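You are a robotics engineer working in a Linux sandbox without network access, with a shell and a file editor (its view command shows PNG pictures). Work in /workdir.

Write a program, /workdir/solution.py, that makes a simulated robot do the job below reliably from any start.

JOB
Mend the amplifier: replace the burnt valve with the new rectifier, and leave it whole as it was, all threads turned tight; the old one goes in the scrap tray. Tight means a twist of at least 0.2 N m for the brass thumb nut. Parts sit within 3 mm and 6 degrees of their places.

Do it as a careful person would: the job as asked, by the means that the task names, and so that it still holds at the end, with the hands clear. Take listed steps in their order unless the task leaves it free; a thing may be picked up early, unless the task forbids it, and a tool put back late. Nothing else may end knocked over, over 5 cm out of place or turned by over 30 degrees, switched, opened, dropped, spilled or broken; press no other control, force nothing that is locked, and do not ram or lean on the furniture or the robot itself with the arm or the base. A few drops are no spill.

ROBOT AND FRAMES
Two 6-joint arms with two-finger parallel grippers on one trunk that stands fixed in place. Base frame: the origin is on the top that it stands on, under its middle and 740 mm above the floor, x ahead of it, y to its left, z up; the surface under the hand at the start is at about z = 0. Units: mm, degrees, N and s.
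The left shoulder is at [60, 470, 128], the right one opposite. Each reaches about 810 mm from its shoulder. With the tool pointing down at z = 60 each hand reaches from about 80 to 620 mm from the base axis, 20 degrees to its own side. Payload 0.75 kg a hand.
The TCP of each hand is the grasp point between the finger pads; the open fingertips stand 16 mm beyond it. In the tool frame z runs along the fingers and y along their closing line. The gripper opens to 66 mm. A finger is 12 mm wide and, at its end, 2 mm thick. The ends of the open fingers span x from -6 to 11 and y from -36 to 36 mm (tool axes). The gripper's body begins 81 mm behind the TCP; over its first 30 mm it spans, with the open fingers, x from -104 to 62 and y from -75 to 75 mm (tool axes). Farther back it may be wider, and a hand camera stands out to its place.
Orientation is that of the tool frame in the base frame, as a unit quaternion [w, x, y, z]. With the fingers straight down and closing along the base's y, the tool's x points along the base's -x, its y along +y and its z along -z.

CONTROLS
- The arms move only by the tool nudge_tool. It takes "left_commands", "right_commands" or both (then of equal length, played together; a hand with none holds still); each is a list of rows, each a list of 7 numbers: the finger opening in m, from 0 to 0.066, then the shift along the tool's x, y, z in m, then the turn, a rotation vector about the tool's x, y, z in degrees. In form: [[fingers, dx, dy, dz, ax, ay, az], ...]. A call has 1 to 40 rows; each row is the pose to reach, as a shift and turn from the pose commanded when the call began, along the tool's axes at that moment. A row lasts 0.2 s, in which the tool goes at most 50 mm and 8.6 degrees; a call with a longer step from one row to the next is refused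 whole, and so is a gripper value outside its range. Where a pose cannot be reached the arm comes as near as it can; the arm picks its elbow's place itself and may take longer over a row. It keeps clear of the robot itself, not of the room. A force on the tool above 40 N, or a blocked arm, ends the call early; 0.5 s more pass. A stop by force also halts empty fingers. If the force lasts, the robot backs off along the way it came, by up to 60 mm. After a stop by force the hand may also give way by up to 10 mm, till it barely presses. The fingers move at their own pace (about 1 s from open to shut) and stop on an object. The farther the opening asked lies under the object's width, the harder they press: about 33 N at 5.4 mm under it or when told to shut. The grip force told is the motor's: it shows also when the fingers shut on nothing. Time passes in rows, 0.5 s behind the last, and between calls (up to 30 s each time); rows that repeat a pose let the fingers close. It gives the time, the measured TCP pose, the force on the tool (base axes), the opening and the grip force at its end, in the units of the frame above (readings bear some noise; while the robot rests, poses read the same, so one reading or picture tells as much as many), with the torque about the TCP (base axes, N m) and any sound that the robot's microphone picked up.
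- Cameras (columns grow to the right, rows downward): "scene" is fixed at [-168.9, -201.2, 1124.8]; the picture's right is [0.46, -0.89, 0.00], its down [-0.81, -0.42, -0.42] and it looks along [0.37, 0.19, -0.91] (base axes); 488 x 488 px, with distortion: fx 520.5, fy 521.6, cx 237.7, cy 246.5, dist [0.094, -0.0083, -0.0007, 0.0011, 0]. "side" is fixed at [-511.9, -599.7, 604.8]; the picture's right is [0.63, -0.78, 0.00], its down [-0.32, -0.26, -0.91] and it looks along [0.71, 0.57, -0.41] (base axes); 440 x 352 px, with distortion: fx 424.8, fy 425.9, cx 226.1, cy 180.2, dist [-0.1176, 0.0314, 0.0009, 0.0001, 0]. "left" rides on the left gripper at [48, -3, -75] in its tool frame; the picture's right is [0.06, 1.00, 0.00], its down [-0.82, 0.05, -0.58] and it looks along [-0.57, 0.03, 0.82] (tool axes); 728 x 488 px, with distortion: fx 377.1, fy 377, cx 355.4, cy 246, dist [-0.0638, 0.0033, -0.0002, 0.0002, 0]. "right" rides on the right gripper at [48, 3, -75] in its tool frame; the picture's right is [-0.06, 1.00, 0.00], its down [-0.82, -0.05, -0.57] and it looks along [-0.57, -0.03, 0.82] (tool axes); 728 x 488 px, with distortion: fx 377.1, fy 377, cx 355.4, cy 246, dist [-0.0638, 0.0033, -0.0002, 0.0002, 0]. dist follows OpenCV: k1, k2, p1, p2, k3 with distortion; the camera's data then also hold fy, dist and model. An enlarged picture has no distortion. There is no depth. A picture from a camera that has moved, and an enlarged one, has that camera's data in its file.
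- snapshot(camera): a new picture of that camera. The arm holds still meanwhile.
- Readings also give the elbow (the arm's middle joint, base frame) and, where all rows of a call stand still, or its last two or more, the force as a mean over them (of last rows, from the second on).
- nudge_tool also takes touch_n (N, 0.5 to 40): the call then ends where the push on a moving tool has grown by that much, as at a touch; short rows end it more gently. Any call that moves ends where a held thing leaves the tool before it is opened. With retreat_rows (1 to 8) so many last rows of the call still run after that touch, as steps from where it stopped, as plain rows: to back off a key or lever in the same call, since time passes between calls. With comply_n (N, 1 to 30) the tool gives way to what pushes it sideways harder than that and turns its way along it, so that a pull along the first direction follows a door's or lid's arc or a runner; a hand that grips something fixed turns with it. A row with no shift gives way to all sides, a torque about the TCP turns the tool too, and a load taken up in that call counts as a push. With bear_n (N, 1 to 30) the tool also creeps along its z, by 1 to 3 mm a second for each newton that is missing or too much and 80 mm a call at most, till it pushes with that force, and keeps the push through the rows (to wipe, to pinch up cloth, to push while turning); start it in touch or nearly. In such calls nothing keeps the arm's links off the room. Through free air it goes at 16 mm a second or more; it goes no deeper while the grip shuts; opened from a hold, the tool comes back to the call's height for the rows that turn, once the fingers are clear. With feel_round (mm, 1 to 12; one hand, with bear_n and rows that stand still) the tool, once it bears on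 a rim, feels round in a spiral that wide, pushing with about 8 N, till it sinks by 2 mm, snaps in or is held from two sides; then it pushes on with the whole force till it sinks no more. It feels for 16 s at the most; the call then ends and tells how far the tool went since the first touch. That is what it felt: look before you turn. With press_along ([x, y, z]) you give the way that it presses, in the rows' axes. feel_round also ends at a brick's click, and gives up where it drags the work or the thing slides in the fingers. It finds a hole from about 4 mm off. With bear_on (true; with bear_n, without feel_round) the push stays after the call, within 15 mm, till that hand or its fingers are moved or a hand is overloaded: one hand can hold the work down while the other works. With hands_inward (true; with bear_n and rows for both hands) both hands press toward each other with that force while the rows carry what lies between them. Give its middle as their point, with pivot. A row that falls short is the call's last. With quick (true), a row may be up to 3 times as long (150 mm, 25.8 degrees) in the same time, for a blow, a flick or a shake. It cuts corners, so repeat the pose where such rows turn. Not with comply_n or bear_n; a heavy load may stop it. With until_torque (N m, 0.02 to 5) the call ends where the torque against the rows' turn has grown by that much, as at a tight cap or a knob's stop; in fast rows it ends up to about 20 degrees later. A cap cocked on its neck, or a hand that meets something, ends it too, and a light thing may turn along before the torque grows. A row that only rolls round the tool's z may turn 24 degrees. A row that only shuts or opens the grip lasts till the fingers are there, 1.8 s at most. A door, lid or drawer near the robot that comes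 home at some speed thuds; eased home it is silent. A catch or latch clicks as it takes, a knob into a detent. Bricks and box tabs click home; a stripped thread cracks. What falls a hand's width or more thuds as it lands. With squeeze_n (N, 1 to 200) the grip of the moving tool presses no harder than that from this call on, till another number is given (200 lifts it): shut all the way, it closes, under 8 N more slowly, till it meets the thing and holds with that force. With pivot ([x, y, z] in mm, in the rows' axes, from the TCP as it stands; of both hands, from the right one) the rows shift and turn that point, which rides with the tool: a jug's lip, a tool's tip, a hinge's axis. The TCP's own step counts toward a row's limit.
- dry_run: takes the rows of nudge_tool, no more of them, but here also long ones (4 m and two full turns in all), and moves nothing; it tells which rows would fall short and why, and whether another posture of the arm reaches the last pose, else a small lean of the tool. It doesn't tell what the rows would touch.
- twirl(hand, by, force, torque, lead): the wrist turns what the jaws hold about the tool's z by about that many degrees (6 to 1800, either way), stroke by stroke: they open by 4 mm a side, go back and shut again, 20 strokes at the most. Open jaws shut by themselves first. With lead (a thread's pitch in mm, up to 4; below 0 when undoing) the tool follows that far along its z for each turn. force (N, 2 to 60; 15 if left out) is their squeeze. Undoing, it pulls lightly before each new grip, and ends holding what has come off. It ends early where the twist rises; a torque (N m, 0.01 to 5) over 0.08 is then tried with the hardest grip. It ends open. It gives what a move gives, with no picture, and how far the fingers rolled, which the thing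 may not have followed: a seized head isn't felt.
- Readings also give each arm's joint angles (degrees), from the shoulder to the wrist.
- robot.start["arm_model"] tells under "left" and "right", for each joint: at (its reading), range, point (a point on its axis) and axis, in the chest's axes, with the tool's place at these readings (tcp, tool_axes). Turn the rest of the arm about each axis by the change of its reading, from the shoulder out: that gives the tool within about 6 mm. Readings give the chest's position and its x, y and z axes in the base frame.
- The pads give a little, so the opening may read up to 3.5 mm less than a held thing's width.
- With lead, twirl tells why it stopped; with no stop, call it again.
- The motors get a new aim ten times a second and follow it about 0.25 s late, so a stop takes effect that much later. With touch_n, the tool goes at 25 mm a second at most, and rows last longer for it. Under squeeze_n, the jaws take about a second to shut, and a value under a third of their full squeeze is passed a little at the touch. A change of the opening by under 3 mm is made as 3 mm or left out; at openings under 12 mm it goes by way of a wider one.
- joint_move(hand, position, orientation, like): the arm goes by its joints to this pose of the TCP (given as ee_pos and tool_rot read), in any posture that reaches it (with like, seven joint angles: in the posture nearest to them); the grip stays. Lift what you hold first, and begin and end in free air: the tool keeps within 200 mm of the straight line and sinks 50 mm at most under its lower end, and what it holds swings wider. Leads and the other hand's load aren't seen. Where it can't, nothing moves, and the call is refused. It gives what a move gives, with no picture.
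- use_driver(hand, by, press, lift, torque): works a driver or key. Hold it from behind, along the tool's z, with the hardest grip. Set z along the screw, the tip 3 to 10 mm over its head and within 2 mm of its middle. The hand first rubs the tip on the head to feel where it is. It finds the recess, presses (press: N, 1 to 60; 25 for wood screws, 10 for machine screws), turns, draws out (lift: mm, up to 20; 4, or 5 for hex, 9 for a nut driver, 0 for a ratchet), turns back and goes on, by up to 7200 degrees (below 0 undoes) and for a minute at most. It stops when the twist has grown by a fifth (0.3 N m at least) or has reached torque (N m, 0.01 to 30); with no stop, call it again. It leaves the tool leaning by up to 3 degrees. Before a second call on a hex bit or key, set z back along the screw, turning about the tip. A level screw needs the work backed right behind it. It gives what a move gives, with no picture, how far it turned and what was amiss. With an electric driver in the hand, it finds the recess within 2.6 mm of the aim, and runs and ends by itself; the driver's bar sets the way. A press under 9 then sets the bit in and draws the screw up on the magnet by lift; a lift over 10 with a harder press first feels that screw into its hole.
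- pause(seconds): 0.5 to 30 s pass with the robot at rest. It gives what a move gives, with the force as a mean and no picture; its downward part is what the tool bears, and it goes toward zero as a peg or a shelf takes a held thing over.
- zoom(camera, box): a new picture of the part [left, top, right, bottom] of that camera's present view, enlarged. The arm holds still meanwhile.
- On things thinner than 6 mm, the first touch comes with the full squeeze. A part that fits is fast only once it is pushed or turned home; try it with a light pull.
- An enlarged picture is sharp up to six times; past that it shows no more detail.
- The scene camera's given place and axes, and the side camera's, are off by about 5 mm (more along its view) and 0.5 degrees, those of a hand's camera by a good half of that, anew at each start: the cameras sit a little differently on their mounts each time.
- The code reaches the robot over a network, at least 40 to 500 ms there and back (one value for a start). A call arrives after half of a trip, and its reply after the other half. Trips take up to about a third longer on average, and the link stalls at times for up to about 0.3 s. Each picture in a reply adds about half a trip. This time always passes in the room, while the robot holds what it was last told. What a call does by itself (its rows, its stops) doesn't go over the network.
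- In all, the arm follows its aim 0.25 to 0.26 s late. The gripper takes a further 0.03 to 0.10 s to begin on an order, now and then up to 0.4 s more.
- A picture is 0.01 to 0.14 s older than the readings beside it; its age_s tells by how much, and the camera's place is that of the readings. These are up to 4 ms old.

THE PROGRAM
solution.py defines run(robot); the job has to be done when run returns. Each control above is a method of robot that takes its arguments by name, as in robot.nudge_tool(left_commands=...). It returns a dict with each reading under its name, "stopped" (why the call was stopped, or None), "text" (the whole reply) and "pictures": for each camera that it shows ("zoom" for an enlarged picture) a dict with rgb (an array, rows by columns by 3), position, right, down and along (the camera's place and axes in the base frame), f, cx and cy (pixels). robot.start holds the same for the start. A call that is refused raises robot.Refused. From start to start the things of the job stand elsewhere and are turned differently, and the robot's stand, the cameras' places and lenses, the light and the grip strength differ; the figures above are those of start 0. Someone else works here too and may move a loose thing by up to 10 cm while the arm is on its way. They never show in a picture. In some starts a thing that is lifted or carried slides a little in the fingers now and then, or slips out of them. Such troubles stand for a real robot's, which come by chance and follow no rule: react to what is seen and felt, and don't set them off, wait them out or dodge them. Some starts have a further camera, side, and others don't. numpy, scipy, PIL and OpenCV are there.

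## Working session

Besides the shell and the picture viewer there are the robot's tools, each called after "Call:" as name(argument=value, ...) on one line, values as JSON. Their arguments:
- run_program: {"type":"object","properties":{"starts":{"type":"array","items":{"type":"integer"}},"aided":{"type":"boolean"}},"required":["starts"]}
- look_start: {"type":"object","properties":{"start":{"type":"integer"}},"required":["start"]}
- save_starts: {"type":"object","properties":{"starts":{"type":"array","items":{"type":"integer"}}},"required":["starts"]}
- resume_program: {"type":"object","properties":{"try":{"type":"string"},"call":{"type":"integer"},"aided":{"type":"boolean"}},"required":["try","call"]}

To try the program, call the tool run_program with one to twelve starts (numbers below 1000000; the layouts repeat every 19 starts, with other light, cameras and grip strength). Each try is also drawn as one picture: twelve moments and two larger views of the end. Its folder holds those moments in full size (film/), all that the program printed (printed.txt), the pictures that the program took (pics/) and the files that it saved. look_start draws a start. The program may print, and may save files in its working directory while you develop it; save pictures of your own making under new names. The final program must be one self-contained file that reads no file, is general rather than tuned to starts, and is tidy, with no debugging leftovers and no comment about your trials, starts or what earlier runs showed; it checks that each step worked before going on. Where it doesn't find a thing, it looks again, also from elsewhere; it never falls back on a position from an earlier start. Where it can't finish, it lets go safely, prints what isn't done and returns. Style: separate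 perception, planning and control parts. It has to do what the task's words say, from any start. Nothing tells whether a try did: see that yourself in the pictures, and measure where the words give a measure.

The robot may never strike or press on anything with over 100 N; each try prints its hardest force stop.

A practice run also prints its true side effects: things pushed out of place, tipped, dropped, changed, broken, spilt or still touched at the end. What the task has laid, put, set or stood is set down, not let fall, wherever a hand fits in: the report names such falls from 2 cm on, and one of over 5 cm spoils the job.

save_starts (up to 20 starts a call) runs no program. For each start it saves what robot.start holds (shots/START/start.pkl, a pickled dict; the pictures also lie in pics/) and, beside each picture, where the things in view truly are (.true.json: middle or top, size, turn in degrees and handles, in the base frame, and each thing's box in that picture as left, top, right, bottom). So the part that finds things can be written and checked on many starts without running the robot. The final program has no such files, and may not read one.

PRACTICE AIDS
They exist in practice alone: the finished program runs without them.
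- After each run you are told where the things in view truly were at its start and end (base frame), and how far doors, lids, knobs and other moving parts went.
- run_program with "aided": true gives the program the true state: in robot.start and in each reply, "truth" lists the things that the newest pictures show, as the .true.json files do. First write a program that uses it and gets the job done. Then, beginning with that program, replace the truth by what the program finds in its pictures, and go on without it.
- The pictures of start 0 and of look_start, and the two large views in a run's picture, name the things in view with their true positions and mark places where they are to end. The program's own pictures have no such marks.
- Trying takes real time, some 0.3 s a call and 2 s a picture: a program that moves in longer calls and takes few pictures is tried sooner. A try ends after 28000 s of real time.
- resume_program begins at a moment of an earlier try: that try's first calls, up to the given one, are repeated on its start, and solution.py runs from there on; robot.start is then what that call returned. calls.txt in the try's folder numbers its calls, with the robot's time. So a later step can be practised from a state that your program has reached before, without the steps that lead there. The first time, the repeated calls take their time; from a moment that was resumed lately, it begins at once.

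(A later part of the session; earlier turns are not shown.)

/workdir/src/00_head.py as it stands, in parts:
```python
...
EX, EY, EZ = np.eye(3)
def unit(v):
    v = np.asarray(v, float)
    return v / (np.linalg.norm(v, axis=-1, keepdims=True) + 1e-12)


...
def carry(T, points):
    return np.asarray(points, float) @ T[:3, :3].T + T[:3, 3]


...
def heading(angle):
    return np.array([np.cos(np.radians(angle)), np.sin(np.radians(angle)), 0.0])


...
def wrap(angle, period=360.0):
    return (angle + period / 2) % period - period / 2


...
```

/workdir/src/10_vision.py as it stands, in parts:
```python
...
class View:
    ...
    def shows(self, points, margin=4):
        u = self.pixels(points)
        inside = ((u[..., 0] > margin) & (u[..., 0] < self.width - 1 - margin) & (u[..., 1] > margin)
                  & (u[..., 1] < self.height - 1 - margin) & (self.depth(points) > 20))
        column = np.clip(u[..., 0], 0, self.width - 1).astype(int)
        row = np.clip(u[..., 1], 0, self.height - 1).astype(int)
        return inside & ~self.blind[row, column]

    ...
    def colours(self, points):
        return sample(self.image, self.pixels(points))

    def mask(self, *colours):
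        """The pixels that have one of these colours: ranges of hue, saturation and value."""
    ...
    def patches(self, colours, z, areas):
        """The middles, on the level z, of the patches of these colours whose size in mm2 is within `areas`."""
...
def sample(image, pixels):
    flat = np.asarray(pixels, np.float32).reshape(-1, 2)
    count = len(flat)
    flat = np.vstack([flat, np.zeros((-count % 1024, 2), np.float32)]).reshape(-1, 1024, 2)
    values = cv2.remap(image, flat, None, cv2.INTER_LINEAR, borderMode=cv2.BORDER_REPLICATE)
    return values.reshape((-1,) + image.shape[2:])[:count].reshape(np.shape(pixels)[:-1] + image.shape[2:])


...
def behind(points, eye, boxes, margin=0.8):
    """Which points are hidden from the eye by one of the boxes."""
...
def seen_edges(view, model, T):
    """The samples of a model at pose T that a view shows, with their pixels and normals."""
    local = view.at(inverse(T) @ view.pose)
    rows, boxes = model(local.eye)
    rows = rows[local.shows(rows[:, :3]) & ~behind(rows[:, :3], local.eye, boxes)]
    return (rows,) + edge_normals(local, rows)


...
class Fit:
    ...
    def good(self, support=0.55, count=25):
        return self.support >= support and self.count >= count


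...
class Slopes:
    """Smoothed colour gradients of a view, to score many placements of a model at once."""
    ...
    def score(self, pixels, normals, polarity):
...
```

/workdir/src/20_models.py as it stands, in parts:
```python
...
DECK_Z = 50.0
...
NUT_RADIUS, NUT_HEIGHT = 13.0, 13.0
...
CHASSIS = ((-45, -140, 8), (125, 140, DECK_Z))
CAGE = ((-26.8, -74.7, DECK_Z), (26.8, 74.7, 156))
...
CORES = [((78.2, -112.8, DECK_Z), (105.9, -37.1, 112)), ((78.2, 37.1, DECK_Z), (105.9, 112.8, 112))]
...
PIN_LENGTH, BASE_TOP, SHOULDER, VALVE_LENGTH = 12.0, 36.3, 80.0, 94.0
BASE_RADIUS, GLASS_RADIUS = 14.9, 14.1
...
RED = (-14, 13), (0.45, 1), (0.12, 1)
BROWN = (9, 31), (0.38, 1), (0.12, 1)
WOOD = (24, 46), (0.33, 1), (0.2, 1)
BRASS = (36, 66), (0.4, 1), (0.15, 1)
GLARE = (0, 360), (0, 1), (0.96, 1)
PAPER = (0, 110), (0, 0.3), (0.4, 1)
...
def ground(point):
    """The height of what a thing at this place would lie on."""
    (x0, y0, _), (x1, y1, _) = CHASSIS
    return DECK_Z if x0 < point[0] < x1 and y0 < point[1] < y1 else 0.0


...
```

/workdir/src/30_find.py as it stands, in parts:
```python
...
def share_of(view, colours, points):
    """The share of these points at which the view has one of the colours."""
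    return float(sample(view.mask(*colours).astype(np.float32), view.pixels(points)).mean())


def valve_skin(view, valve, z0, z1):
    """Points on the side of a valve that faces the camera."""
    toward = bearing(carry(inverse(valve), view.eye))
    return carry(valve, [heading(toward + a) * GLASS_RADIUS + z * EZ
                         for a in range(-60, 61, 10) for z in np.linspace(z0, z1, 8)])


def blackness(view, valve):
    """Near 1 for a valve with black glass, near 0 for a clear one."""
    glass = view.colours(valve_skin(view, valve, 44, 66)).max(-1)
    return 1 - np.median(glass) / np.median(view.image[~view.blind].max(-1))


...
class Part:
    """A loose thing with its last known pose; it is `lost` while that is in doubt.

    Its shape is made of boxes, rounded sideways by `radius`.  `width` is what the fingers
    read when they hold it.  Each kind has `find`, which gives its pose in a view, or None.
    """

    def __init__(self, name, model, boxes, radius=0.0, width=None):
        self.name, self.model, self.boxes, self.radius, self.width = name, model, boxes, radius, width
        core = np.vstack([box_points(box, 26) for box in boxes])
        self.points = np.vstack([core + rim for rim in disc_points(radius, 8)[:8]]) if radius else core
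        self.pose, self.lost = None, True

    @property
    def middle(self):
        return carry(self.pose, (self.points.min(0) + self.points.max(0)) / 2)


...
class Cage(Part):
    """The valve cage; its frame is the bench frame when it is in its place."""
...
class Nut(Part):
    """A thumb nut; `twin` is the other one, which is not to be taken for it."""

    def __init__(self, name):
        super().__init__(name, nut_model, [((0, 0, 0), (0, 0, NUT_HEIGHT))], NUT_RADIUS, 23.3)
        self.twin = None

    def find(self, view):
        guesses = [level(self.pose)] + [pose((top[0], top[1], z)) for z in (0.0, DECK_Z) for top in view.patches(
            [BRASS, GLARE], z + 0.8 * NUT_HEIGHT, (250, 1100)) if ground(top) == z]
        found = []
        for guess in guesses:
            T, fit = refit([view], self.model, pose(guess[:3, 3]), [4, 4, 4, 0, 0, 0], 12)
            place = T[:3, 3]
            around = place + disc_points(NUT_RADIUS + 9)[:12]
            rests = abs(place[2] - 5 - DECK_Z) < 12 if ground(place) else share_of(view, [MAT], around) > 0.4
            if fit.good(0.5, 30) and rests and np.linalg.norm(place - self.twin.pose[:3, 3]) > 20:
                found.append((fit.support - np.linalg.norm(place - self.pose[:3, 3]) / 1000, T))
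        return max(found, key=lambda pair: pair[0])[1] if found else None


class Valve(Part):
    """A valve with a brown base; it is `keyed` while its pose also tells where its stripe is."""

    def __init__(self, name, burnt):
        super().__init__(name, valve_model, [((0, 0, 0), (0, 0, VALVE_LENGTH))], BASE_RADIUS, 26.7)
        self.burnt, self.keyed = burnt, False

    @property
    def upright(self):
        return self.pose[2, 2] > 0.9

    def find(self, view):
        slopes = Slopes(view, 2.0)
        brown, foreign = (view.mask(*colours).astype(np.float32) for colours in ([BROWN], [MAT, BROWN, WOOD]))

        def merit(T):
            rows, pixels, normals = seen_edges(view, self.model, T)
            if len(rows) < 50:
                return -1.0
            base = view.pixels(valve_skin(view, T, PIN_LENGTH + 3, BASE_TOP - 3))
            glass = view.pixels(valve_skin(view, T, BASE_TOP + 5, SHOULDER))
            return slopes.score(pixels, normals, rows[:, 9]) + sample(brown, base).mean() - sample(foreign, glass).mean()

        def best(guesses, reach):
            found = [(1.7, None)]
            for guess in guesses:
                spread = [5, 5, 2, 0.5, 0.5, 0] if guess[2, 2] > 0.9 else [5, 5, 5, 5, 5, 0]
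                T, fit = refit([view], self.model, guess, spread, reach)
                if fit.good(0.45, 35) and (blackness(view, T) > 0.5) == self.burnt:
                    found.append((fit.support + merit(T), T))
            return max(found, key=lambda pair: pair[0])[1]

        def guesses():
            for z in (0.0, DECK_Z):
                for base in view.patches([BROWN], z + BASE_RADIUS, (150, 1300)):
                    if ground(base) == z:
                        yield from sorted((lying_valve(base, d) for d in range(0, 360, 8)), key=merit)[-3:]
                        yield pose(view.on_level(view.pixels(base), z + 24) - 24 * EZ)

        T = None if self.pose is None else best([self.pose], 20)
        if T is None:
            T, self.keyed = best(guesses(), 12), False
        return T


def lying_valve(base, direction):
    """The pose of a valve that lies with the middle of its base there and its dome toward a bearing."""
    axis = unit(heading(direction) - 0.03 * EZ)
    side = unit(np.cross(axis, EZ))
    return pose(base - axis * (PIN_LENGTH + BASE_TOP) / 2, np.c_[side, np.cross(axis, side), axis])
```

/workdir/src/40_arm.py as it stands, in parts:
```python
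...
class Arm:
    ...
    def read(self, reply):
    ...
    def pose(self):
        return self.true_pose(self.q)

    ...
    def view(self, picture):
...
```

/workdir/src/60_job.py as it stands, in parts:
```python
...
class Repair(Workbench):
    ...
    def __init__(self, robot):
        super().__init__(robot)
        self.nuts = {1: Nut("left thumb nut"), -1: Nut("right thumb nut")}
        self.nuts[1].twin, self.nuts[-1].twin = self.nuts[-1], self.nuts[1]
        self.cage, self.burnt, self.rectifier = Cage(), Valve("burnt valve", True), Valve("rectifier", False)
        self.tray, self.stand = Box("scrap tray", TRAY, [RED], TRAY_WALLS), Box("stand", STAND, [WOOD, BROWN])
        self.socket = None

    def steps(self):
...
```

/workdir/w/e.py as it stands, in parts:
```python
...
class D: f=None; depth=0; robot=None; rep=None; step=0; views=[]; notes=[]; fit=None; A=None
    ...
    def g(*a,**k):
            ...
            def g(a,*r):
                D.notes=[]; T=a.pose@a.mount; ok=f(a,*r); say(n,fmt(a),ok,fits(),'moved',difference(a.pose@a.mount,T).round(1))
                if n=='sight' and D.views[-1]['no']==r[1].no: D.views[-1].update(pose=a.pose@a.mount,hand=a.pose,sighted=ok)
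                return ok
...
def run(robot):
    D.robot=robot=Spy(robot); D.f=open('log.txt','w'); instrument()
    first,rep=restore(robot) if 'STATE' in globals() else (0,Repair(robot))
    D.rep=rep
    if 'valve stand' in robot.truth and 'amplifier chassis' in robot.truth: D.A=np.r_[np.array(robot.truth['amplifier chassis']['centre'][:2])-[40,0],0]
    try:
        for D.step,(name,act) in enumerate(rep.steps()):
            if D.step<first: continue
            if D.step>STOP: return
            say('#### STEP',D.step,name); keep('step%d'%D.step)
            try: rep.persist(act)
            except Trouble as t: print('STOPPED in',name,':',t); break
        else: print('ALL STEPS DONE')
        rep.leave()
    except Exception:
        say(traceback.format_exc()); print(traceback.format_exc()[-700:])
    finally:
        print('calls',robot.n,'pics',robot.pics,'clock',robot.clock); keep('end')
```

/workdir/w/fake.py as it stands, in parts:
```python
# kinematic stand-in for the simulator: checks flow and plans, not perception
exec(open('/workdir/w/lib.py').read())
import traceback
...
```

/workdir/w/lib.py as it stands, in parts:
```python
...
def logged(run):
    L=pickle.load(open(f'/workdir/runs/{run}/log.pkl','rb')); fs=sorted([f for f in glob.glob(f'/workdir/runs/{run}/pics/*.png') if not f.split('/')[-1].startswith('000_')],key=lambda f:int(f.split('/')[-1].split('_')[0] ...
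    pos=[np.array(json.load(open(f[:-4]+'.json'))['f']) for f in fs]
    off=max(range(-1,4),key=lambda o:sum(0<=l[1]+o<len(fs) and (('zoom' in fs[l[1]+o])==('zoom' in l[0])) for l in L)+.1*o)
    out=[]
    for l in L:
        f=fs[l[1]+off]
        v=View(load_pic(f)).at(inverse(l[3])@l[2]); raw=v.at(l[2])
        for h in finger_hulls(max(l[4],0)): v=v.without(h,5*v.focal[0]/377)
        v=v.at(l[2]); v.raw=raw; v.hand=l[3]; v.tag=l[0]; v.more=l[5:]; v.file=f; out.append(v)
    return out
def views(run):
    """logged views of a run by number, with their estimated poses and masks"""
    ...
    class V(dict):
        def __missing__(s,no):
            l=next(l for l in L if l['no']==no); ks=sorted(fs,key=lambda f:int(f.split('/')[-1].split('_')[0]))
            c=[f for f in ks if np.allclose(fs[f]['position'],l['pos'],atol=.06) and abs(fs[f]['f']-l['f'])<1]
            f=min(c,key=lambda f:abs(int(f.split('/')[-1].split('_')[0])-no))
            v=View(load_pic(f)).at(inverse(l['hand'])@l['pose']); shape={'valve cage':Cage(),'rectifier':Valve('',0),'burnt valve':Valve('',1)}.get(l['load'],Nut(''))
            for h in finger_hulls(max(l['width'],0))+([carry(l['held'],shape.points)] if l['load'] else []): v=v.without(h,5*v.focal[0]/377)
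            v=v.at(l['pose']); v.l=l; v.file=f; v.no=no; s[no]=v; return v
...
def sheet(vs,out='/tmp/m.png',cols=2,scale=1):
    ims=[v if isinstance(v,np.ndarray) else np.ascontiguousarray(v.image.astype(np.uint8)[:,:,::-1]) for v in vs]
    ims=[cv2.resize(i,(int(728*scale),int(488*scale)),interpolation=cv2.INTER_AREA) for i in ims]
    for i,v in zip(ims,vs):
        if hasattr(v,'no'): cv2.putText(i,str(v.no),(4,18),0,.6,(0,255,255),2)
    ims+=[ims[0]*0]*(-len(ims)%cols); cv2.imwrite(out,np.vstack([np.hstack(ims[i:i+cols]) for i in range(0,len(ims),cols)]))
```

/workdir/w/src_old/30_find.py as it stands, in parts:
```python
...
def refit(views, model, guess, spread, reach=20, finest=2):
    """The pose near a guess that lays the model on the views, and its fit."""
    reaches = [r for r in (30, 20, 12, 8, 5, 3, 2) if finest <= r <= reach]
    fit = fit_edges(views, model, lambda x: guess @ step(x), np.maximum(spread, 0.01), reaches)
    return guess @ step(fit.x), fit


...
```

View /tmp/m.png

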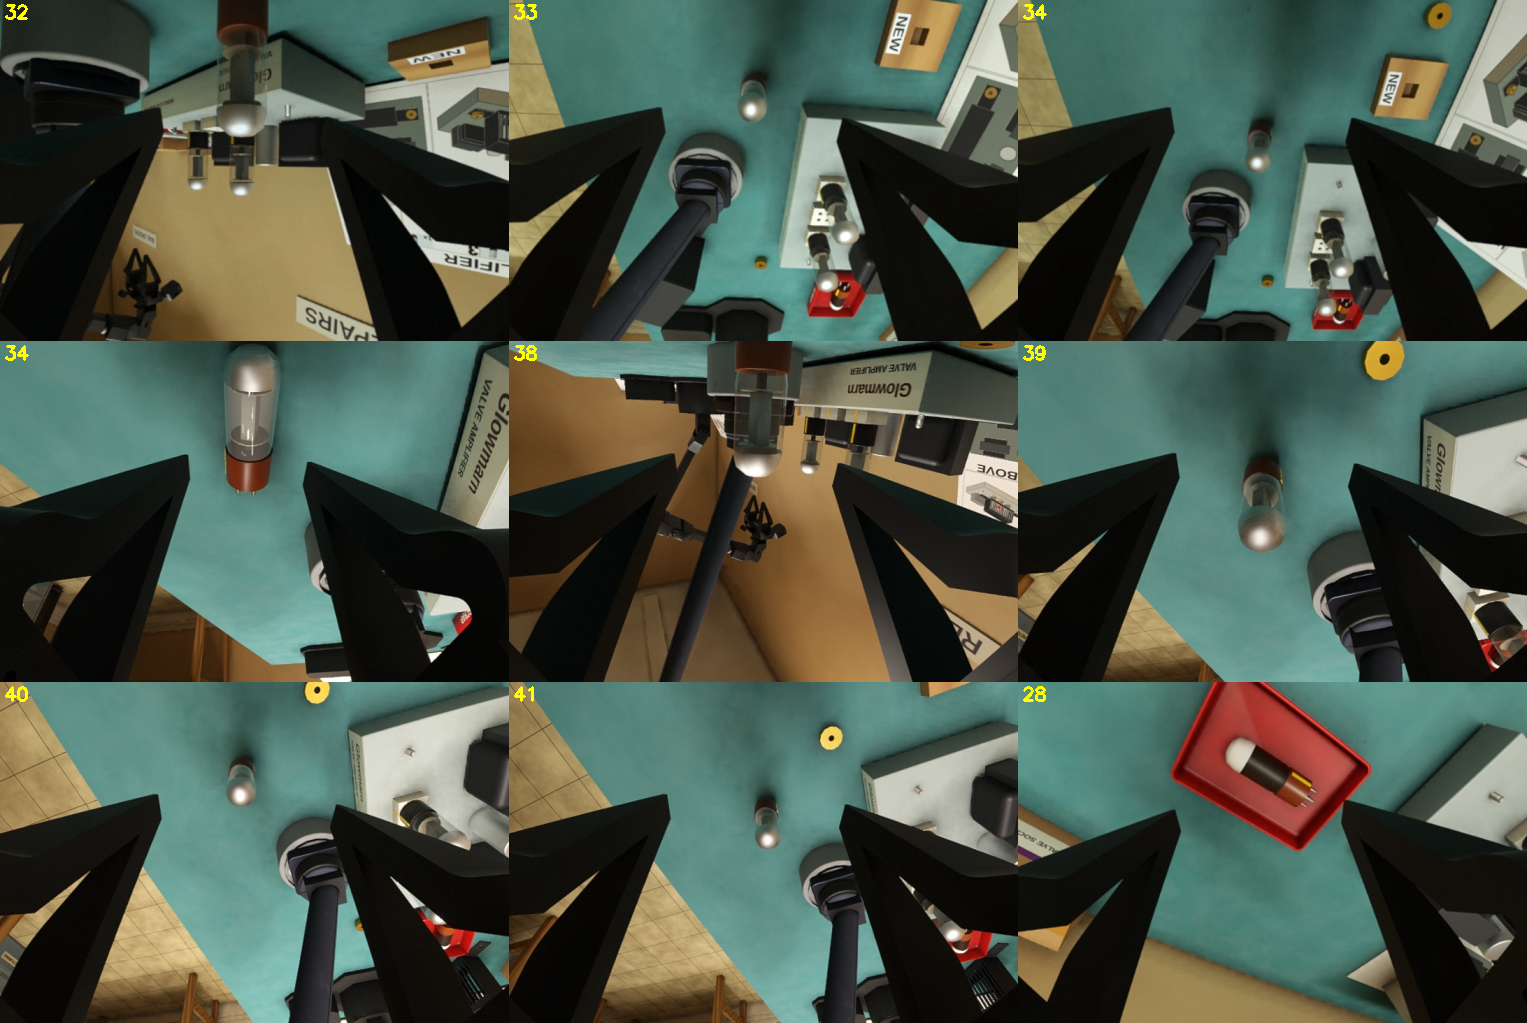

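```bash
cd /workdir; export OMP_NUM_THREADS=1; python3 - <<'E'
import re
p='src/20_models.py'; s=open(p).read()
s=s.replace("""BROWN = (9, 31), (0.38, 1), (0.12, 1)
""","""BROWN = (9, 31), (0.38, 1), (0.12, 1)
DIM_BROWN = (-20, 48), (0.3, 1), (0.03, 1)
SILVER = (0, 360), (0, 0.33), (0.28, 1)
""")
open(p,'w').write(s)
p='src/30_find.py'; s=open(p).read()
a=s.index('class Valve(Part):'); b=s.index('def lying_valve')
s=s[:a]+'''class Valve(Part):
    """A valve with a brown base and a light dome; it is `keyed` while its pose also tells where its stripe is."""

    def __init__(self, name, burnt):
        super().__init__(name, valve_model, [((0, 0, 0), (0, 0, VALVE_LENGTH))], BASE_RADIUS, 26.7)
        self.burnt, self.keyed = burnt, False

    @property
    def upright(self):
        return self.pose[2, 2] > 0.9

    def find(self, view):
        slopes = Slopes(view, 2.0)
        brown, silver, wood = (view.mask(colour).astype(np.float32) for colour in (DIM_BROWN, SILVER, WOOD))

        def share(mask, points, unseen):
            points = points[view.shows(points)]
            return sample(mask, view.pixels(points)).mean() if len(points) > 15 else unseen

        def colouring(T, unseen):
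            base = share(brown, valve_skin(view, T, PIN_LENGTH + 3, BASE_TOP - 3), unseen)
            dome = share(silver, dome_skin(view, T), unseen)
            return min(base, dome) - share(wood, valve_skin(view, T, BASE_TOP + 25, SHOULDER), 0.0)

        def merit(T):
            rows, pixels, normals = seen_edges(view, self.model, T)
            return slopes.score(pixels, normals, rows[:, 9]) + colouring(T, 0.0) if len(rows) > 50 else -1.0

        def fitted(guess, reach):
            spread = [5, 5, 2, 0.5, 0.5, 0] if guess[2, 2] > 0.9 else [5, 5, 5, 5, 5, 0]
            return refit([view], self.model, guess, spread, reach)

        def guesses():
            for z in (0.0, DECK_Z):
                for base in view.patches([BROWN], z + BASE_RADIUS, (150, 1300)):
                    if ground(base) == z:
                        yield from sorted((lying_valve(base, d) for d in range(0, 360, 8)), key=merit)[-3:]
                for colour, height in ((DIM_BROWN, 24), (SILVER, SHOULDER + 4)):
                    yield from (pose(point - height * EZ) for point in view.patches([colour], z + height, (120, 1300))
                                if ground(point) == z)

        if self.pose is not None:
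            T, fit = fitted(self.pose, 20)
            if fit.good(0.55, 35) and colouring(T, 0.5) > 0.4 and merit(T) > 0.3 * self.lost:
                return T
        found = [(1.6, None)]
        for guess in guesses():
            T, fit = fitted(guess, 12)
            if fit.good(0.55, 35) and not self.is_twin(T):
                found.append((fit.support + merit(T), T))
        self.keyed = False
        return max(found, key=lambda pair: pair[0])[1]


'''+s[b:]
s=s.replace('''def blackness(view, valve):''','''def dome_skin(view, valve):
    """Points on the part of a valve's dome that faces the camera."""
    middle = carry(valve, SHOULDER * EZ)
    out = np.array([unit(heading(a) + rise * EZ) for a in range(0, 360, 20) for rise in (0.15, 0.45, 0.9, 2)])
    out = out @ valve[:3, :3].T
    return middle + GLASS_RADIUS * out[out @ unit(view.eye - middle) > 0.3]


def blackness(view, valve):''')
s=s.replace('''    Its shape is made of boxes, rounded sideways by `radius`.  `width` is what the fingers
    read when they hold it.  Each kind has `find`, which gives its pose in a view, or None.
''','''    Its shape is made of boxes, rounded sideways by `radius`.  `width` is what the fingers
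    read when they hold it.  Each kind has `find`, which gives its pose in a view, or None.
    A `twin` is another part that looks like it.
''')
s=s.replace('''        self.pose, self.lost = None, True

    @property
    def middle(self):
        return carry(self.pose, (self.points.min(0) + self.points.max(0)) / 2)
''','''        self.centre = (self.points.min(0) + self.points.max(0)) / 2
        self.pose, self.lost, self.twin = None, True, None

    @property
    def middle(self):
        return carry(self.pose, self.centre)

    def is_twin(self, T):
        return self.twin.pose is not None and np.linalg.norm(carry(T, self.centre) - self.twin.middle) < 22
''')
s=s.replace('''    """A thumb nut; `twin` is the other one, which is not to be taken for it."""

    def __init__(self, name):
        super().__init__(name, nut_model, [((0, 0, 0), (0, 0, NUT_HEIGHT))], NUT_RADIUS, 23.3)
        self.twin = None
''','''    """A brass thumb nut."""

    def __init__(self, name):
        super().__init__(name, nut_model, [((0, 0, 0), (0, 0, NUT_HEIGHT))], NUT_RADIUS, 23.3)
''')
s=s.replace("rests and np.linalg.norm(place - self.twin.pose[:3, 3]) > 20:","rests and not self.is_twin(T):")
open(p,'w').write(s)
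p='src/60_job.py'; s=open(p).read()
s=s.replace('''        self.nuts[1].twin, self.nuts[-1].twin = self.nuts[-1], self.nuts[1]
        self.cage, self.burnt, self.rectifier = Cage(), Valve("burnt valve", True), Valve("rectifier", False)
''','''        self.cage, self.burnt, self.rectifier = Cage(), Valve("burnt valve", True), Valve("rectifier", False)
        for one, other in (self.nuts.values(), (self.burnt, self.rectifier)):
            one.twin, other.twin = other, one
''')
open(p,'w').write(s)
E
cat > w/tv.py <<'E'
# tests Valve.find on all logged views (023+): blind search and expected pose
exec(open('/workdir/w/lib.py').read())
runs=[r.split('/')[-1] for a in sys.argv[1:] for r in sorted(glob.glob('/workdir/runs/'+a))]
for run in runs:
    V=views(run); out=[]
    for l in V.L:
        if l['f']>450 or 'amplifier chassis' not in l['truth'] or 'rectifier' not in l['truth'] or l['load']=='rectifier': continue
        A=np.r_[np.array(l['truth']['amplifier chassis']['centre'][:2])-[40,0],0]
        t=l['truth']['rectifier']; c=np.array(t['centre'])-A; v=V[l['no']]
        r=Valve('r',0); r.twin=Valve('b',1); r.twin.pose=l['parts']['burnt valve']
        vis=v.shows(c+np.array([[0,0,0],[0,0,-30],[0,0,35]])*(t['tilt']<10)).all() and not behind(c[None],v.eye,[CHASSIS,CAGE][:2-(l['amp']['cage'] is None)]+CORES)[0]
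        d=np.linalg.norm(c-v.eye); t0=time.time(); T=r.find(v); t0=time.time()-t0
        e=None if T is None else np.linalg.norm(carry(T,47*EZ)-c)
        s=''
        if T is not None: s='ok%.0f'%e if e<15 else 'FALSE%s'%carry(T,47*EZ).round()
        elif vis and d<520: s='MISS'
        if vis and t['tilt']<10 and d<520:
            r.pose=pose(c-47*EZ+[2,1,0]); r.lost=False; T=r.find(v); s+='/'+('miss' if T is None else 'ok%.0f'%np.linalg.norm(carry(T,47*EZ)-c))
        if s: out.append('%d%s%d:%s'%(l['no'],'u' if t['tilt']<10 else 'l',d,s))
    print(run,' '.join(out))
E
time python3 w/tv.py '023_*'
```

```text
023_start19 8l387:ok3 20l490:MISS 21l401:MISS 29l142:ok3 32u165:ok1/ok1 33u297:ok2/ok1 34u319:MISS/ok2 35u301:ok3/ok2 36u352:MISS/ok5 38u331:MISS/ok1 47u629:ok1 53u446:ok8/ok8 65u625:ok0 66u479:ok9 72u593:ok1
023_start20 6l392:ok2 7l378:ok2 8l476:ok1 10l231:MISS 11l221:MISS
023_start26 2l637:ok3 8l355:ok1 20l578:ok6 21l486:ok7 38l631:ok13
023_start33 2l498:MISS 6l370:FALSE[ 99. 180.  47.] 7l396:MISS 8l442:MISS 9l363:MISS 20l452:MISS 21l352:MISS 26l471:MISS 31l154:ok6 34l163:MISS 35l140:ok5 39u184:MISS/ok1 40u294:MISS/ok2 41u320:MISS/ok1 42u293:MISS/ok3 43u351:ok6/ok3 44u302:MISS/ok1 45u374:ok8 46u383:ok6/ok2 47u341:MISS/ok1 48u181:MISS/ok2 49u293:MISS/ok2 50u319:MISS/ok1 51u295:MISS/ok3 52u348:ok5/ok2 53u183:MISS/ok3 54u295:ok2/ok2 55u317:MISS/ok1 56u296:MISS/ok3 57u345:ok5/ok1 58u181:MISS/ok3 59u295:MISS/ok2 60u318:MISS/ok1 61u298:MISS/ok4 62u350:MISS/ok2 63u181:MISS/ok3
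real	2m50.973s
user	2m44.044s
sys	0m9.194s
```

```bash
cd /workdir; export OMP_NUM_THREADS=1; cat > /tmp/a.py <<'E'
exec(open('/workdir/w/lib.py').read())
V=views('023_start19'); W=views('023_start33'); X=views('023_start20')
sheet([V[20],V[21],X[10],W[6],W[7],W[9],W[21],W[26],W[34]],cols=3,scale=.7)
for v in [V[20],V[21],X[10],W[6],W[7],W[9],W[21],W[26],W[34]]:
    l=v.l; A=np.r_[np.array(l['truth']['amplifier chassis']['centre'][:2])-[40,0],0]; t=l['truth']['rectifier']; c=np.array(t['centre'])-A
    print(v.no,c.round(),t['tilt'],(v.pixels(c)*.7).round())
for v in [V[34],V[36],V[38],W[39],W[40],W[41],W[44]]:
    l=v.l; A=np.r_[np.array(l['truth']['amplifier chassis']['centre'][:2])-[40,0],0]; t=l['truth']['rectifier']; c=np.array(t['centre'])-A
    print(v.no,c.round(),[[ (p-c).round()[:2] for p in v.patches([col],h,(20,5000)) if np.linalg.norm((p-c)[:2])<60] for col,h in((DIM_BROWN,24),(SILVER,84))],[[ (p-c).round()[:2] for p in v.patches([col],h,(120,1300)) if np.linalg.norm((p-c)[:2])<60] for col,h in((DIM_BROWN,24),(SILVER,84))])
E
python3 /tmp/a.py
```

```text
20 [-77. 251.  14.] 93 [301. 211.]
21 [-77. 251.  14.] 93 [310. 237.]
10 [-141.  111.   14.] 93 [32. 71.]
6 [100. 180.  15.] 92 [323.   7.]
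7 [100. 180.  15.] 92 [395.  41.]
9 [100. 180.  15.] 92 [199.  90.]
21 [100. 180.  15.] 92 [183. 214.]
26 [100. 180.  15.] 92 [215. 185.]
34 [-174.  135.   15.] 91 [249.  92.]
34 [-107.  160.   47.] [[array([ 2., 11.])], [array([-1.,  5.])]] [[array([ 2., 11.])], [array([-1.,  5.])]]
36 [-107.  160.   47.] [[array([ 0., 10.])], [array([-0.,  7.])]] [[array([ 0., 10.])], [array([-0.,  7.])]]
38 [-107.  160.   47.] [[array([ 5., 10.])], [array([ 3., 13.])]] [[array([ 5., 10.])], [array([ 3., 13.])]]
39 [-174.  132.   47.] [[array([ 4., 11.]), array([ -5., -53.])], [array([-22.,  45.]), array([-15.,  -1.]), array([49., 26.])]] [[array([ 4., 11.])], []]
40 [-174.  132.   47.] [[array([ 5., 11.])], [array([43., 12.]), array([ 39., -31.])]] [[array([ 5., 11.])], [array([43., 12.])]]
41 [-174.  132.   47.] [[array([ 4., 11.])], [array([-15.,  33.]), array([ 40., -12.])]] [[array([ 4., 11.])], []]
44 [-174.  132.   47.] [[array([9., 4.])], [array([-24.,  33.]), array([45., 30.]), array([5., 5.]), array([-30., -38.])]] [[array([9., 4.])], []]
```

View /tmp/m.png

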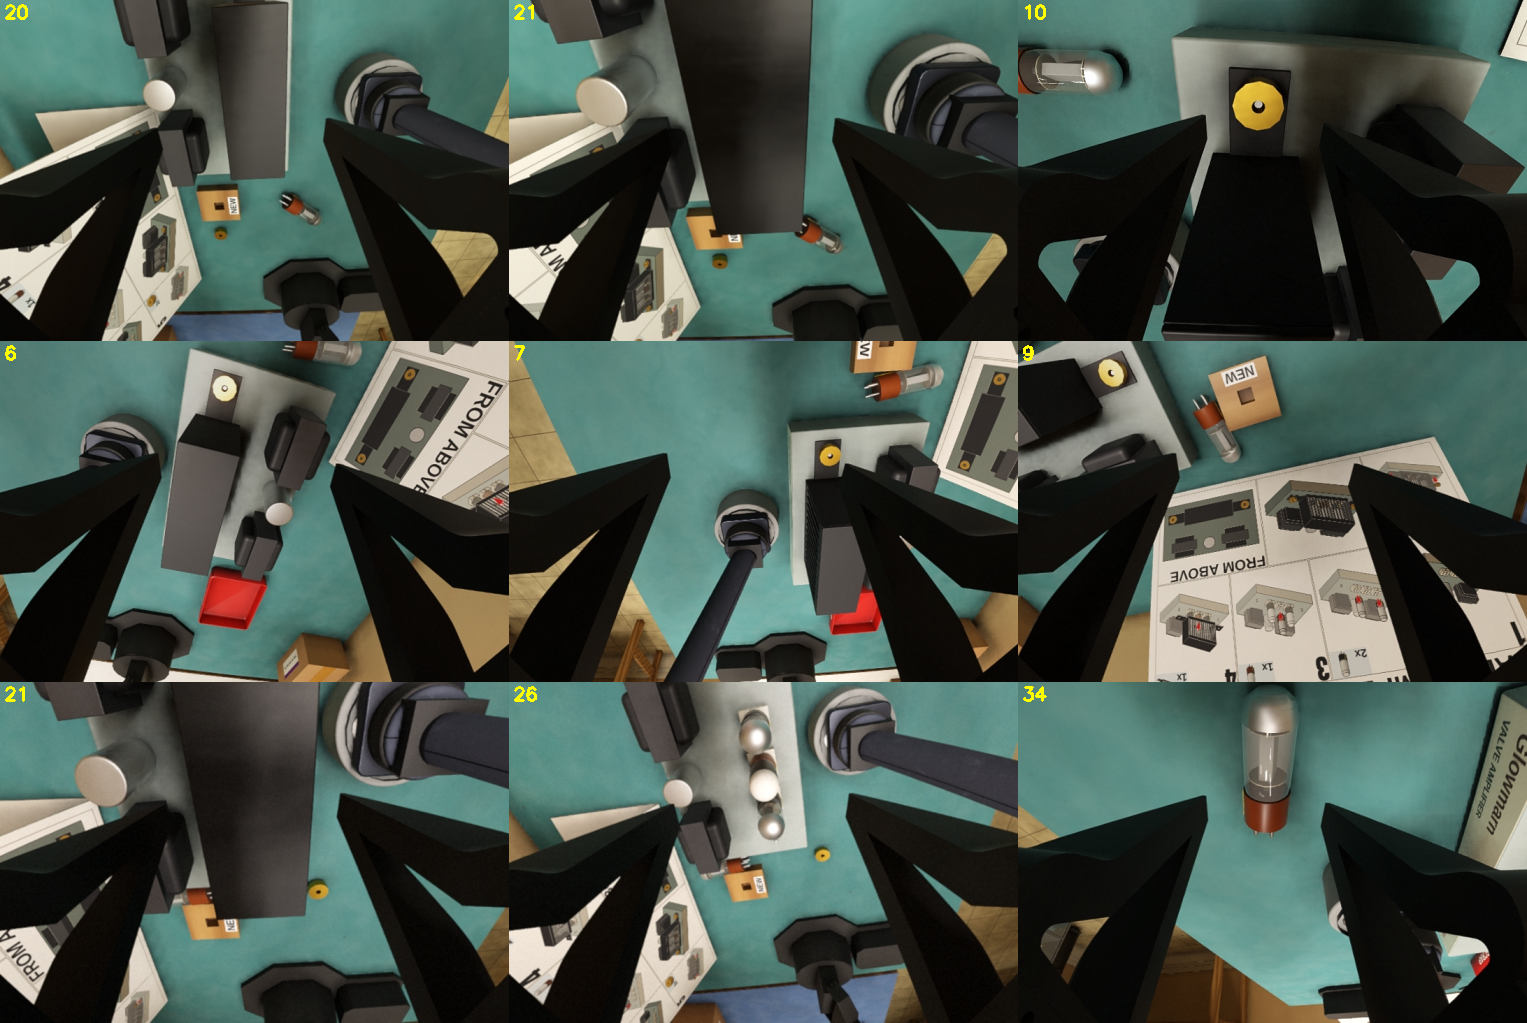

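```bash
cd /workdir; export OMP_NUM_THREADS=1; cat > /tmp/a.py <<'E'
exec(open('/workdir/w/lib.py').read())
V=views('023_start19'); W=views('023_start33'); X=views('023_start20')
def hsv(v,P):
    P=P[v.shows(P)]
    if len(P)<5: return np.full(3,np.nan)
    c=np.median(v.colours(P),0); h=cv2.cvtColor(c[None,None].astype(np.float32)/255,cv2.COLOR_RGB2HSV)[0,0]; h[0]=wrap(h[0]); return h
for v in [V[20],W[7],W[9],W[34],V[34],V[36],V[38],W[39],W[40],W[41],W[44]]:
    l=v.l; A=np.r_[np.array(l['truth']['amplifier chassis']['centre'][:2])-[40,0],0]; t=l['truth']['rectifier']; c=np.array(t['centre'])-A
    up=t['tilt']<10
    G=[pose(c-47*EZ)] if up else [lying_valve(c-23*heading(d),d) for d in range(0,360,10)]
    F=[refit([v],valve_model,g,[5,5,2,.5,.5,0] if up else [5,5,5,5,5,0],12) for g in G]
    T,fit=max(F,key=lambda p:p[1].support+share_of(v,[DIM_BROWN],valve_skin(v,p[0],15,33)))
    rows,px,n=seen_edges(v,valve_model,T)
    print(v.no,'up' if up else 'ly','sup%.2f e%.2f'%(fit.support,Slopes(v,2.).score(px,n,rows[:,9])),'base%.2f'%share_of(v,[DIM_BROWN],valve_skin(v,T,15,33)),hsv(v,valve_skin(v,T,15,33)),'dome%.2f'%share_of(v,[SILVER],dome_skin(v,T)),hsv(v,dome_skin(v,T)),'wood%.2f'%share_of(v,[WOOD],valve_skin(v,T,61,80)),'patch',[(p-carry(T,24*EZ)).round()[:2] for p in v.patches([BROWN],15,(150,1300)) if np.linalg.norm(p-c)<70])
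    if up:
        for p in v.patches([DIM_BROWN],24,(120,1300)):
            if np.linalg.norm(p-c)<60: T2,f=refit([v],valve_model,pose(p-24*EZ),[5,5,2,.5,.5,0],12); print('    guess',(p-T[:3,3]).round(),(T2-T)[:3,3].round(),f.support)
E
python3 /tmp/a.py
```

```text
20 ly sup0.92 e0.54 base1.00 [18.56  0.83  0.52] dome1.00 [45.83  0.17  0.43] wood0.00 patch [array([-5.,  3.])]
7 ly sup0.89 e0.67 base1.00 [17.94  0.85  0.58] dome1.00 [34.5   0.15  0.69] wood0.00 patch [array([-19.,  38.]), array([0., 1.])]
9 ly sup0.93 e0.67 base1.00 [17.46  0.86  0.5 ] dome0.96 [46.84  0.15  0.52] wood0.00 patch [array([-16.,  56.])]
34 ly sup0.79 e0.82 base1.00 [15.76  0.81  0.42] dome0.64 [141.64   0.19   0.32] wood0.00 patch [array([-3., -8.])]
34 up sup0.85 e0.48 base0.77 [35.35  0.43  0.11] dome1.00 [72.3   0.14  0.44] wood0.00 patch []
    guess [ 2. 11. 23.] [ 1.  9. -2.] 0.4426229508196721
36 up sup0.83 e0.53 base0.88 [27.94  0.55  0.12] dome0.99 [66.26  0.16  0.5 ] wood0.00 patch []
    guess [ 0. 10. 23.] [ 1.  6. -1.] 0.544
38 up sup0.89 e0.54 base0.77 [29.69  0.5   0.15] dome0.50 [93.41  0.14  0.44] wood0.00 patch [array([3., 6.])]
    guess [ 5. 10. 23.] [ 3.  4. -0.] 0.5242718446601942
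39 up sup0.79 e0.54 base0.92 [23.14  0.56  0.13] dome0.91 [53.88  0.2   0.42] wood0.00 patch []
    guess [ 4. 10. 23.] [ 3.  7. -3.] 0.256198347107438
40 up sup0.87 e0.47 base0.79 [32.18  0.43  0.16] dome0.98 [59.24  0.12  0.48] wood0.00 patch []
    guess [ 5. 11. 23.] [ 3.  5. -2.] 0.5210084033613446
41 up sup0.83 e0.45 base0.86 [26.94  0.51  0.14] dome1.00 [50.98  0.16  0.5 ] wood0.00 patch []
    guess [ 4. 11. 23.] [ 3.  9. -1.] 0.3983739837398374
44 up sup0.80 e0.61 base0.67 [33.83  0.36  0.21] dome1.00 [45.76  0.14  0.54] wood0.00 patch []
    guess [ 9.  4. 23.] [ 4.  1. -1.] 0.4793388429752066
```

```bash
cd /workdir; export OMP_NUM_THREADS=1; cat > /tmp/a.py <<'E'
exec(open('/workdir/w/lib.py').read())
V=views('023_start19'); W=views('023_start33')
rf=refit
def refit(vs,m,g,*a):
    T,f=rf(vs,m,g,*a); print('   ',g[:3,3].round(),g[:3,2].round(2),'->',T[:3,3].round(),T[:3,2].round(2),'%.2f/%d'%(f.support,f.count)); return T,f
for v in [V[20],W[7],W[34]]:
    l=v.l; A=np.r_[np.array(l['truth']['amplifier chassis']['centre'][:2])-[40,0],0]; t=l['truth']['rectifier']; c=np.array(t['centre'])-A
    r=Valve('r',0); r.twin=Valve('b',1); print(v.no,c); print(r.find(v))
E
python3 /tmp/a.py | head -60
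```

```text
20 [-77. 251.  14.]
    [ 62. 252.  16.] [ 0.03 -1.   -0.03] -> [ 64. 251.  12.] [ 0.07 -1.   -0.02] 0.35/44
    [ 58. 251.  16.] [ 0.17 -0.98 -0.03] -> [ 59. 253.  17.] [ 0.16 -0.98 -0.07] 0.38/48
    [ 65. 251.  16.] [-0.1  -0.99 -0.03] -> [ 67. 251.  13.] [-0.1  -0.99 -0.06] 0.28/35
    [-78. 260.  16.] [ 0.56 -0.83 -0.03] -> [-76. 258.  12.] [ 0.55 -0.83 -0.07] 0.43/55
    [-50. 221.  16.] [-0.62  0.79 -0.03] -> [-44. 222.  11.] [-0.67  0.73 -0.11] 0.80/100
    [-47. 223.  16.] [-0.72  0.69 -0.03] -> [-43. 222.  12.] [-0.73  0.68 -0.08] 0.90/113
    [287.  84.   0.] [0. 0. 1.] -> [290.  78.  -0.] [ 0. -0.  1.] 0.07/8
    [414. 120.   0.] [0. 0. 1.] -> [413. 122.   0.] [ 0. -0.  1.] 0.20/10
    [172. 198.   0.] [0. 0. 1.] -> [172. 196.  -0.] [ 0. -0.  1.] 0.50/36
    [-62. 230.   0.] [0. 0. 1.] -> [-62. 226.  -1.] [-0. -0.  1.] 0.30/38
    [174. 322.   0.] [0. 0. 1.] -> [178. 324.   1.] [0. 0. 1.] 0.35/45
    [ 75. 296.   0.] [0. 0. 1.] -> [ 74. 301.   1.] [0. 0. 1.] 0.19/24
    [212. 395.   0.] [0. 0. 1.] -> [208. 402.   1.] [-0.  0.  1.] 0.42/54
    [-160.  473.    0.] [0. 0. 1.] -> [-158.  476.    1.] [0. 0. 1.] 0.13/16
    [-285.   34.    0.] [0. 0. 1.] -> [-285.   36.    0.] [-0.  0.  1.] 0.04/5
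    [-168.   16.    0.] [0. 0. 1.] -> [-167.   14.   -0.] [ 0. -0.  1.] 0.37/46
    [-143.   40.    0.] [0. 0. 1.] -> [-141.   41.   -1.] [ 0. -0.  1.] 0.37/44
    [-65. 191.   0.] [0. 0. 1.] -> [-61. 190.  -0.] [ 0. -0.  1.] 0.11/14
    [111. 541.   0.] [0. 0. 1.] -> [113. 545.   1.] [0. 0. 1.] 0.02/3
    [ 50. 586.   0.] [0. 0. 1.] -> [ 49. 585.  -1.] [-0. -0.  1.] 0.16/18
    [199. 575.   0.] [0. 0. 1.] -> [201. 577.   1.] [-0.  0.  1.] 0.27/32
    [-21. 592.   0.] [0. 0. 1.] -> [-33. 586.  -1.] [-0. -0.  1.] 0.32/38
    [113. 594.   0.] [0. 0. 1.] -> [115. 587.  -2.] [-0. -0.  1.] 0.15/17
    [ 11. -74.  50.] [0. 0. 1.] -> [ 14. -74.  50.] [0. 0. 1.] 0.00/0
    [ 36. -44.  50.] [0. 0. 1.] -> [ 36. -44.  50.] [ 0. -0.  1.] 0.05/5
None
7 [100. 180.  15.]
    [ 51. 192.  16.] [ 0.44  0.9  -0.03] -> [ 49. 192.  15.] [ 0.43  0.9  -0.08] 0.30/17
    [ 76. 195.  16.] [-0.62  0.79 -0.03] -> [ 78. 194.  16.] [-0.61  0.79 -0.02] 0.34/23
    [ 73. 193.  16.] [-0.5   0.87 -0.03] -> [ 75. 192.  16.] [-0.53  0.85 -0.  ] 0.32/22
    [ 83. 201.  16.] [-0.1  -0.99 -0.03] -> [ 84. 204.  16.] [-0.13 -0.99 -0.01] 0.35/44
    [ 80. 201.  16.] [ 0.03 -1.   -0.03] -> [ 79. 203.  16.] [-0. -1. -0.] 0.37/47
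    [ 76. 201.  16.] [ 0.17 -0.98 -0.03] -> [ 71. 201.  19.] [ 0.18 -0.98  0.11] 0.37/46
    [220. 180.   0.] [0. 0. 1.] -> [214. 180.  -0.] [-0. -0.  1.] 0.27/24
    [212.  64.   0.] [0. 0. 1.] -> [208.  67.  -1.] [-0.  0.  1.] 0.39/50
    [-301.  200.    0.] [0. 0. 1.] -> [-302.  193.    0.] [-0. -0.  1.] 0.02/2
    [-104.  228.    0.] [0. 0. 1.] -> [-102.  227.    0.] [ 0. -0.  1.] 0.00/0
    [ 21. 224.   0.] [0. 0. 1.] -> [ 21. 229.  -0.] [-0.  0.  1.] 0.24/13
    [ 77. 195.   0.] [0. 0. 1.] -> [ 78. 192.   0.] [0. 0. 1.] 0.19/24
    [-253.  166.    0.] [0. 0. 1.] -> [-253.  166.    0.] [0. 0. 1.] 0.00/0
    [-79.  94.   0.] [0. 0. 1.] -> [-81.  93.   0.] [-0. -0.  1.] 0.04/5
    [-116.   13.    0.] [0. 0. 1.] -> [-116.   11.    0.] [ 0. -0.  1.] 0.33/42
    [ -30. -228.    0.] [0. 0. 1.] -> [ -17. -224.    0.] [ 0. -0.  1.] 0.25/32
    [ 119. -325.    0.] [0. 0. 1.] -> [ 123. -318.   -1.] [0. 0. 1.] 0.22/28
    [ -3. 117.  50.] [0. 0. 1.] -> [ -4. 117.  50.] [-0.  0.  1.] 0.39/38
None
34 [-174.  135.   15.]
    [-199.   85.   16.] [ 0.56  0.83 -0.03] -> [-197.   85.    7.] [ 0.52  0.85 -0.  ] 0.45/55
    [-193.   82.   16.] [ 0.31  0.95 -0.03] -> [-194.   84.   12.] [0.36 0.93 0.07] 0.47/59
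    [-196.   83.   16.] [ 0.44  0.9  -0.03] -> [-194.   83.   12.] [0.36 0.93 0.08] 0.46/57
    [-183.  113.    0.] [0. 0. 1.] -> [-183.  112.   -1.] [-0. -0.  1.] 0.14/17
    [-344.  160.    0.] [0. 0. 1.] -> [-347.  161.    1.] [-0.  0.  1.] 0.12/4
    [-196.  208.    0.] [0. 0. 1.] -> [-196.  209.    0.] [-0.  0.  1.] 0.00/0
    [-157.  183.    0.] [0. 0. 1.] -> [-158.  182.    0.] [-0. -0.  1.] 0.12/6
    [-89. 148.   0.] [0. 0. 1.] -> [-89. 148.   0.] [-0. -0.  1.] 0.03/3
    [-185. -283.    0.] [0. 0. 1.] -> [-185. -283.    0.] [ 0. -0.  1.] 0.21/24
None
```

```bash
cd /workdir; export OMP_NUM_THREADS=1; python3 - <<'E'
p='src/30_find.py'; s=open(p).read()
a=s.index('        def guesses():\n            for z in (0.0, DECK_Z):\n                for base'); b=s.index('        if self.pose is not None:\n            T, fit = fitted')
s=s[:a]+'''        def guesses():
            for z in (0.0, DECK_Z):
                for base in view.patches([BROWN], z + 15, (150, 1300)) + view.patches([RUST], z + 15, (150, 1300)):
                    if ground(base) == z:
                        yield from sorted((lying_valve(base, d) for d in range(0, 360, 8)), key=merit)[-3:]
                for base in view.patches([DIM_BROWN], z + 24, (100, 1300)):
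                    away = unit((base - view.eye) * [1, 1, 0])
                    if ground(base) == z:
                        yield max((pose(base + by * away - 24 * EZ) for by in range(0, 18, 3)), key=merit)

'''+s[b:]
s=s.replace("def fitted(guess, reach):","def fitted(guess):").replace("guess, spread, reach)\n\n        def guesses","guess, spread)\n\n        def guesses").replace("fitted(self.pose, 20)","fitted(self.pose)")
s=s.replace('''        for guess in guesses():
            T, fit = fitted(guess, 12)
''','''        for guess in sorted(guesses(), key=merit)[-6:]:
            T, fit = fitted(guess)
''')
s=s.replace("for a in range(0, 360, 20) for rise in (0.15, 0.45, 0.9, 2)]","for a in range(0, 360, 15) for rise in (0, 0.2, 0.5, 1, 2)]").replace("if len(points) > 15 else unseen","if len(points) > 7 else unseen")
open(p,'w').write(s)
p='src/20_models.py'; s=open(p).read()
s=s.replace("DIM_BROWN =","RUST = (11, 23), (0.6, 1), (0.15, 1)\nDIM_BROWN =")
open(p,'w').write(s)
E
(python3 w/tv.py 023_start19 023_start20 023_start26 & python3 w/tv.py 023_start33; wait)
```

```text
023_start33 2l498:MISS 6l370:ok1 7l396:ok5 8l442:MISS 9l363:ok1 20l452:ok0 21l352:MISS 23l735:FALSE[221.  42.  19.] 26l471:ok5 31l154:ok5 34l163:ok3 35l140:ok0 39u184:ok1/ok1 40u294:ok1/ok2 41u320:ok1/ok1 42u293:ok3/ok3 43u351:ok1/ok3 44u302:ok1/ok1 45u374:ok2 46u383:ok2/ok2 47u341:ok2/ok1 48u181:ok2/ok2 49u293:ok2/ok2 50u319:ok1/ok1 51u295:ok3/ok3 52u348:ok2/ok2 53u183:ok3/ok3 54u295:ok2/ok2 55u317:ok1/ok1 56u296:ok3/ok3 57u345:ok2/ok1 58u181:ok3/ok3 59u295:ok2/ok2 60u318:ok1/ok1 61u298:ok4/ok4 62u350:ok2/ok2 63u181:ok3/ok3
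023_start19 4l663:ok11 8l387:ok1 20l490:ok6 21l401:ok7 29l142:ok3 32u165:ok1/ok1 33u297:FALSE[  90. -255.    9.]/ok1 34u319:ok1/ok2 35u301:ok2/ok2 36u352:ok5/ok5 38u331:ok1/ok1 47u629:ok3 48u480:ok1 53u446:ok6/ok8 65u625:ok1 66u479:ok1 72u593:ok3
023_start20 6l392:ok1 7l378:ok2 8l476:ok3 10l231:MISS 11l221:ok2
023_start26 2l637:ok4 8l355:ok1 20l578:ok7 21l486:ok5 38l631:ok7
```

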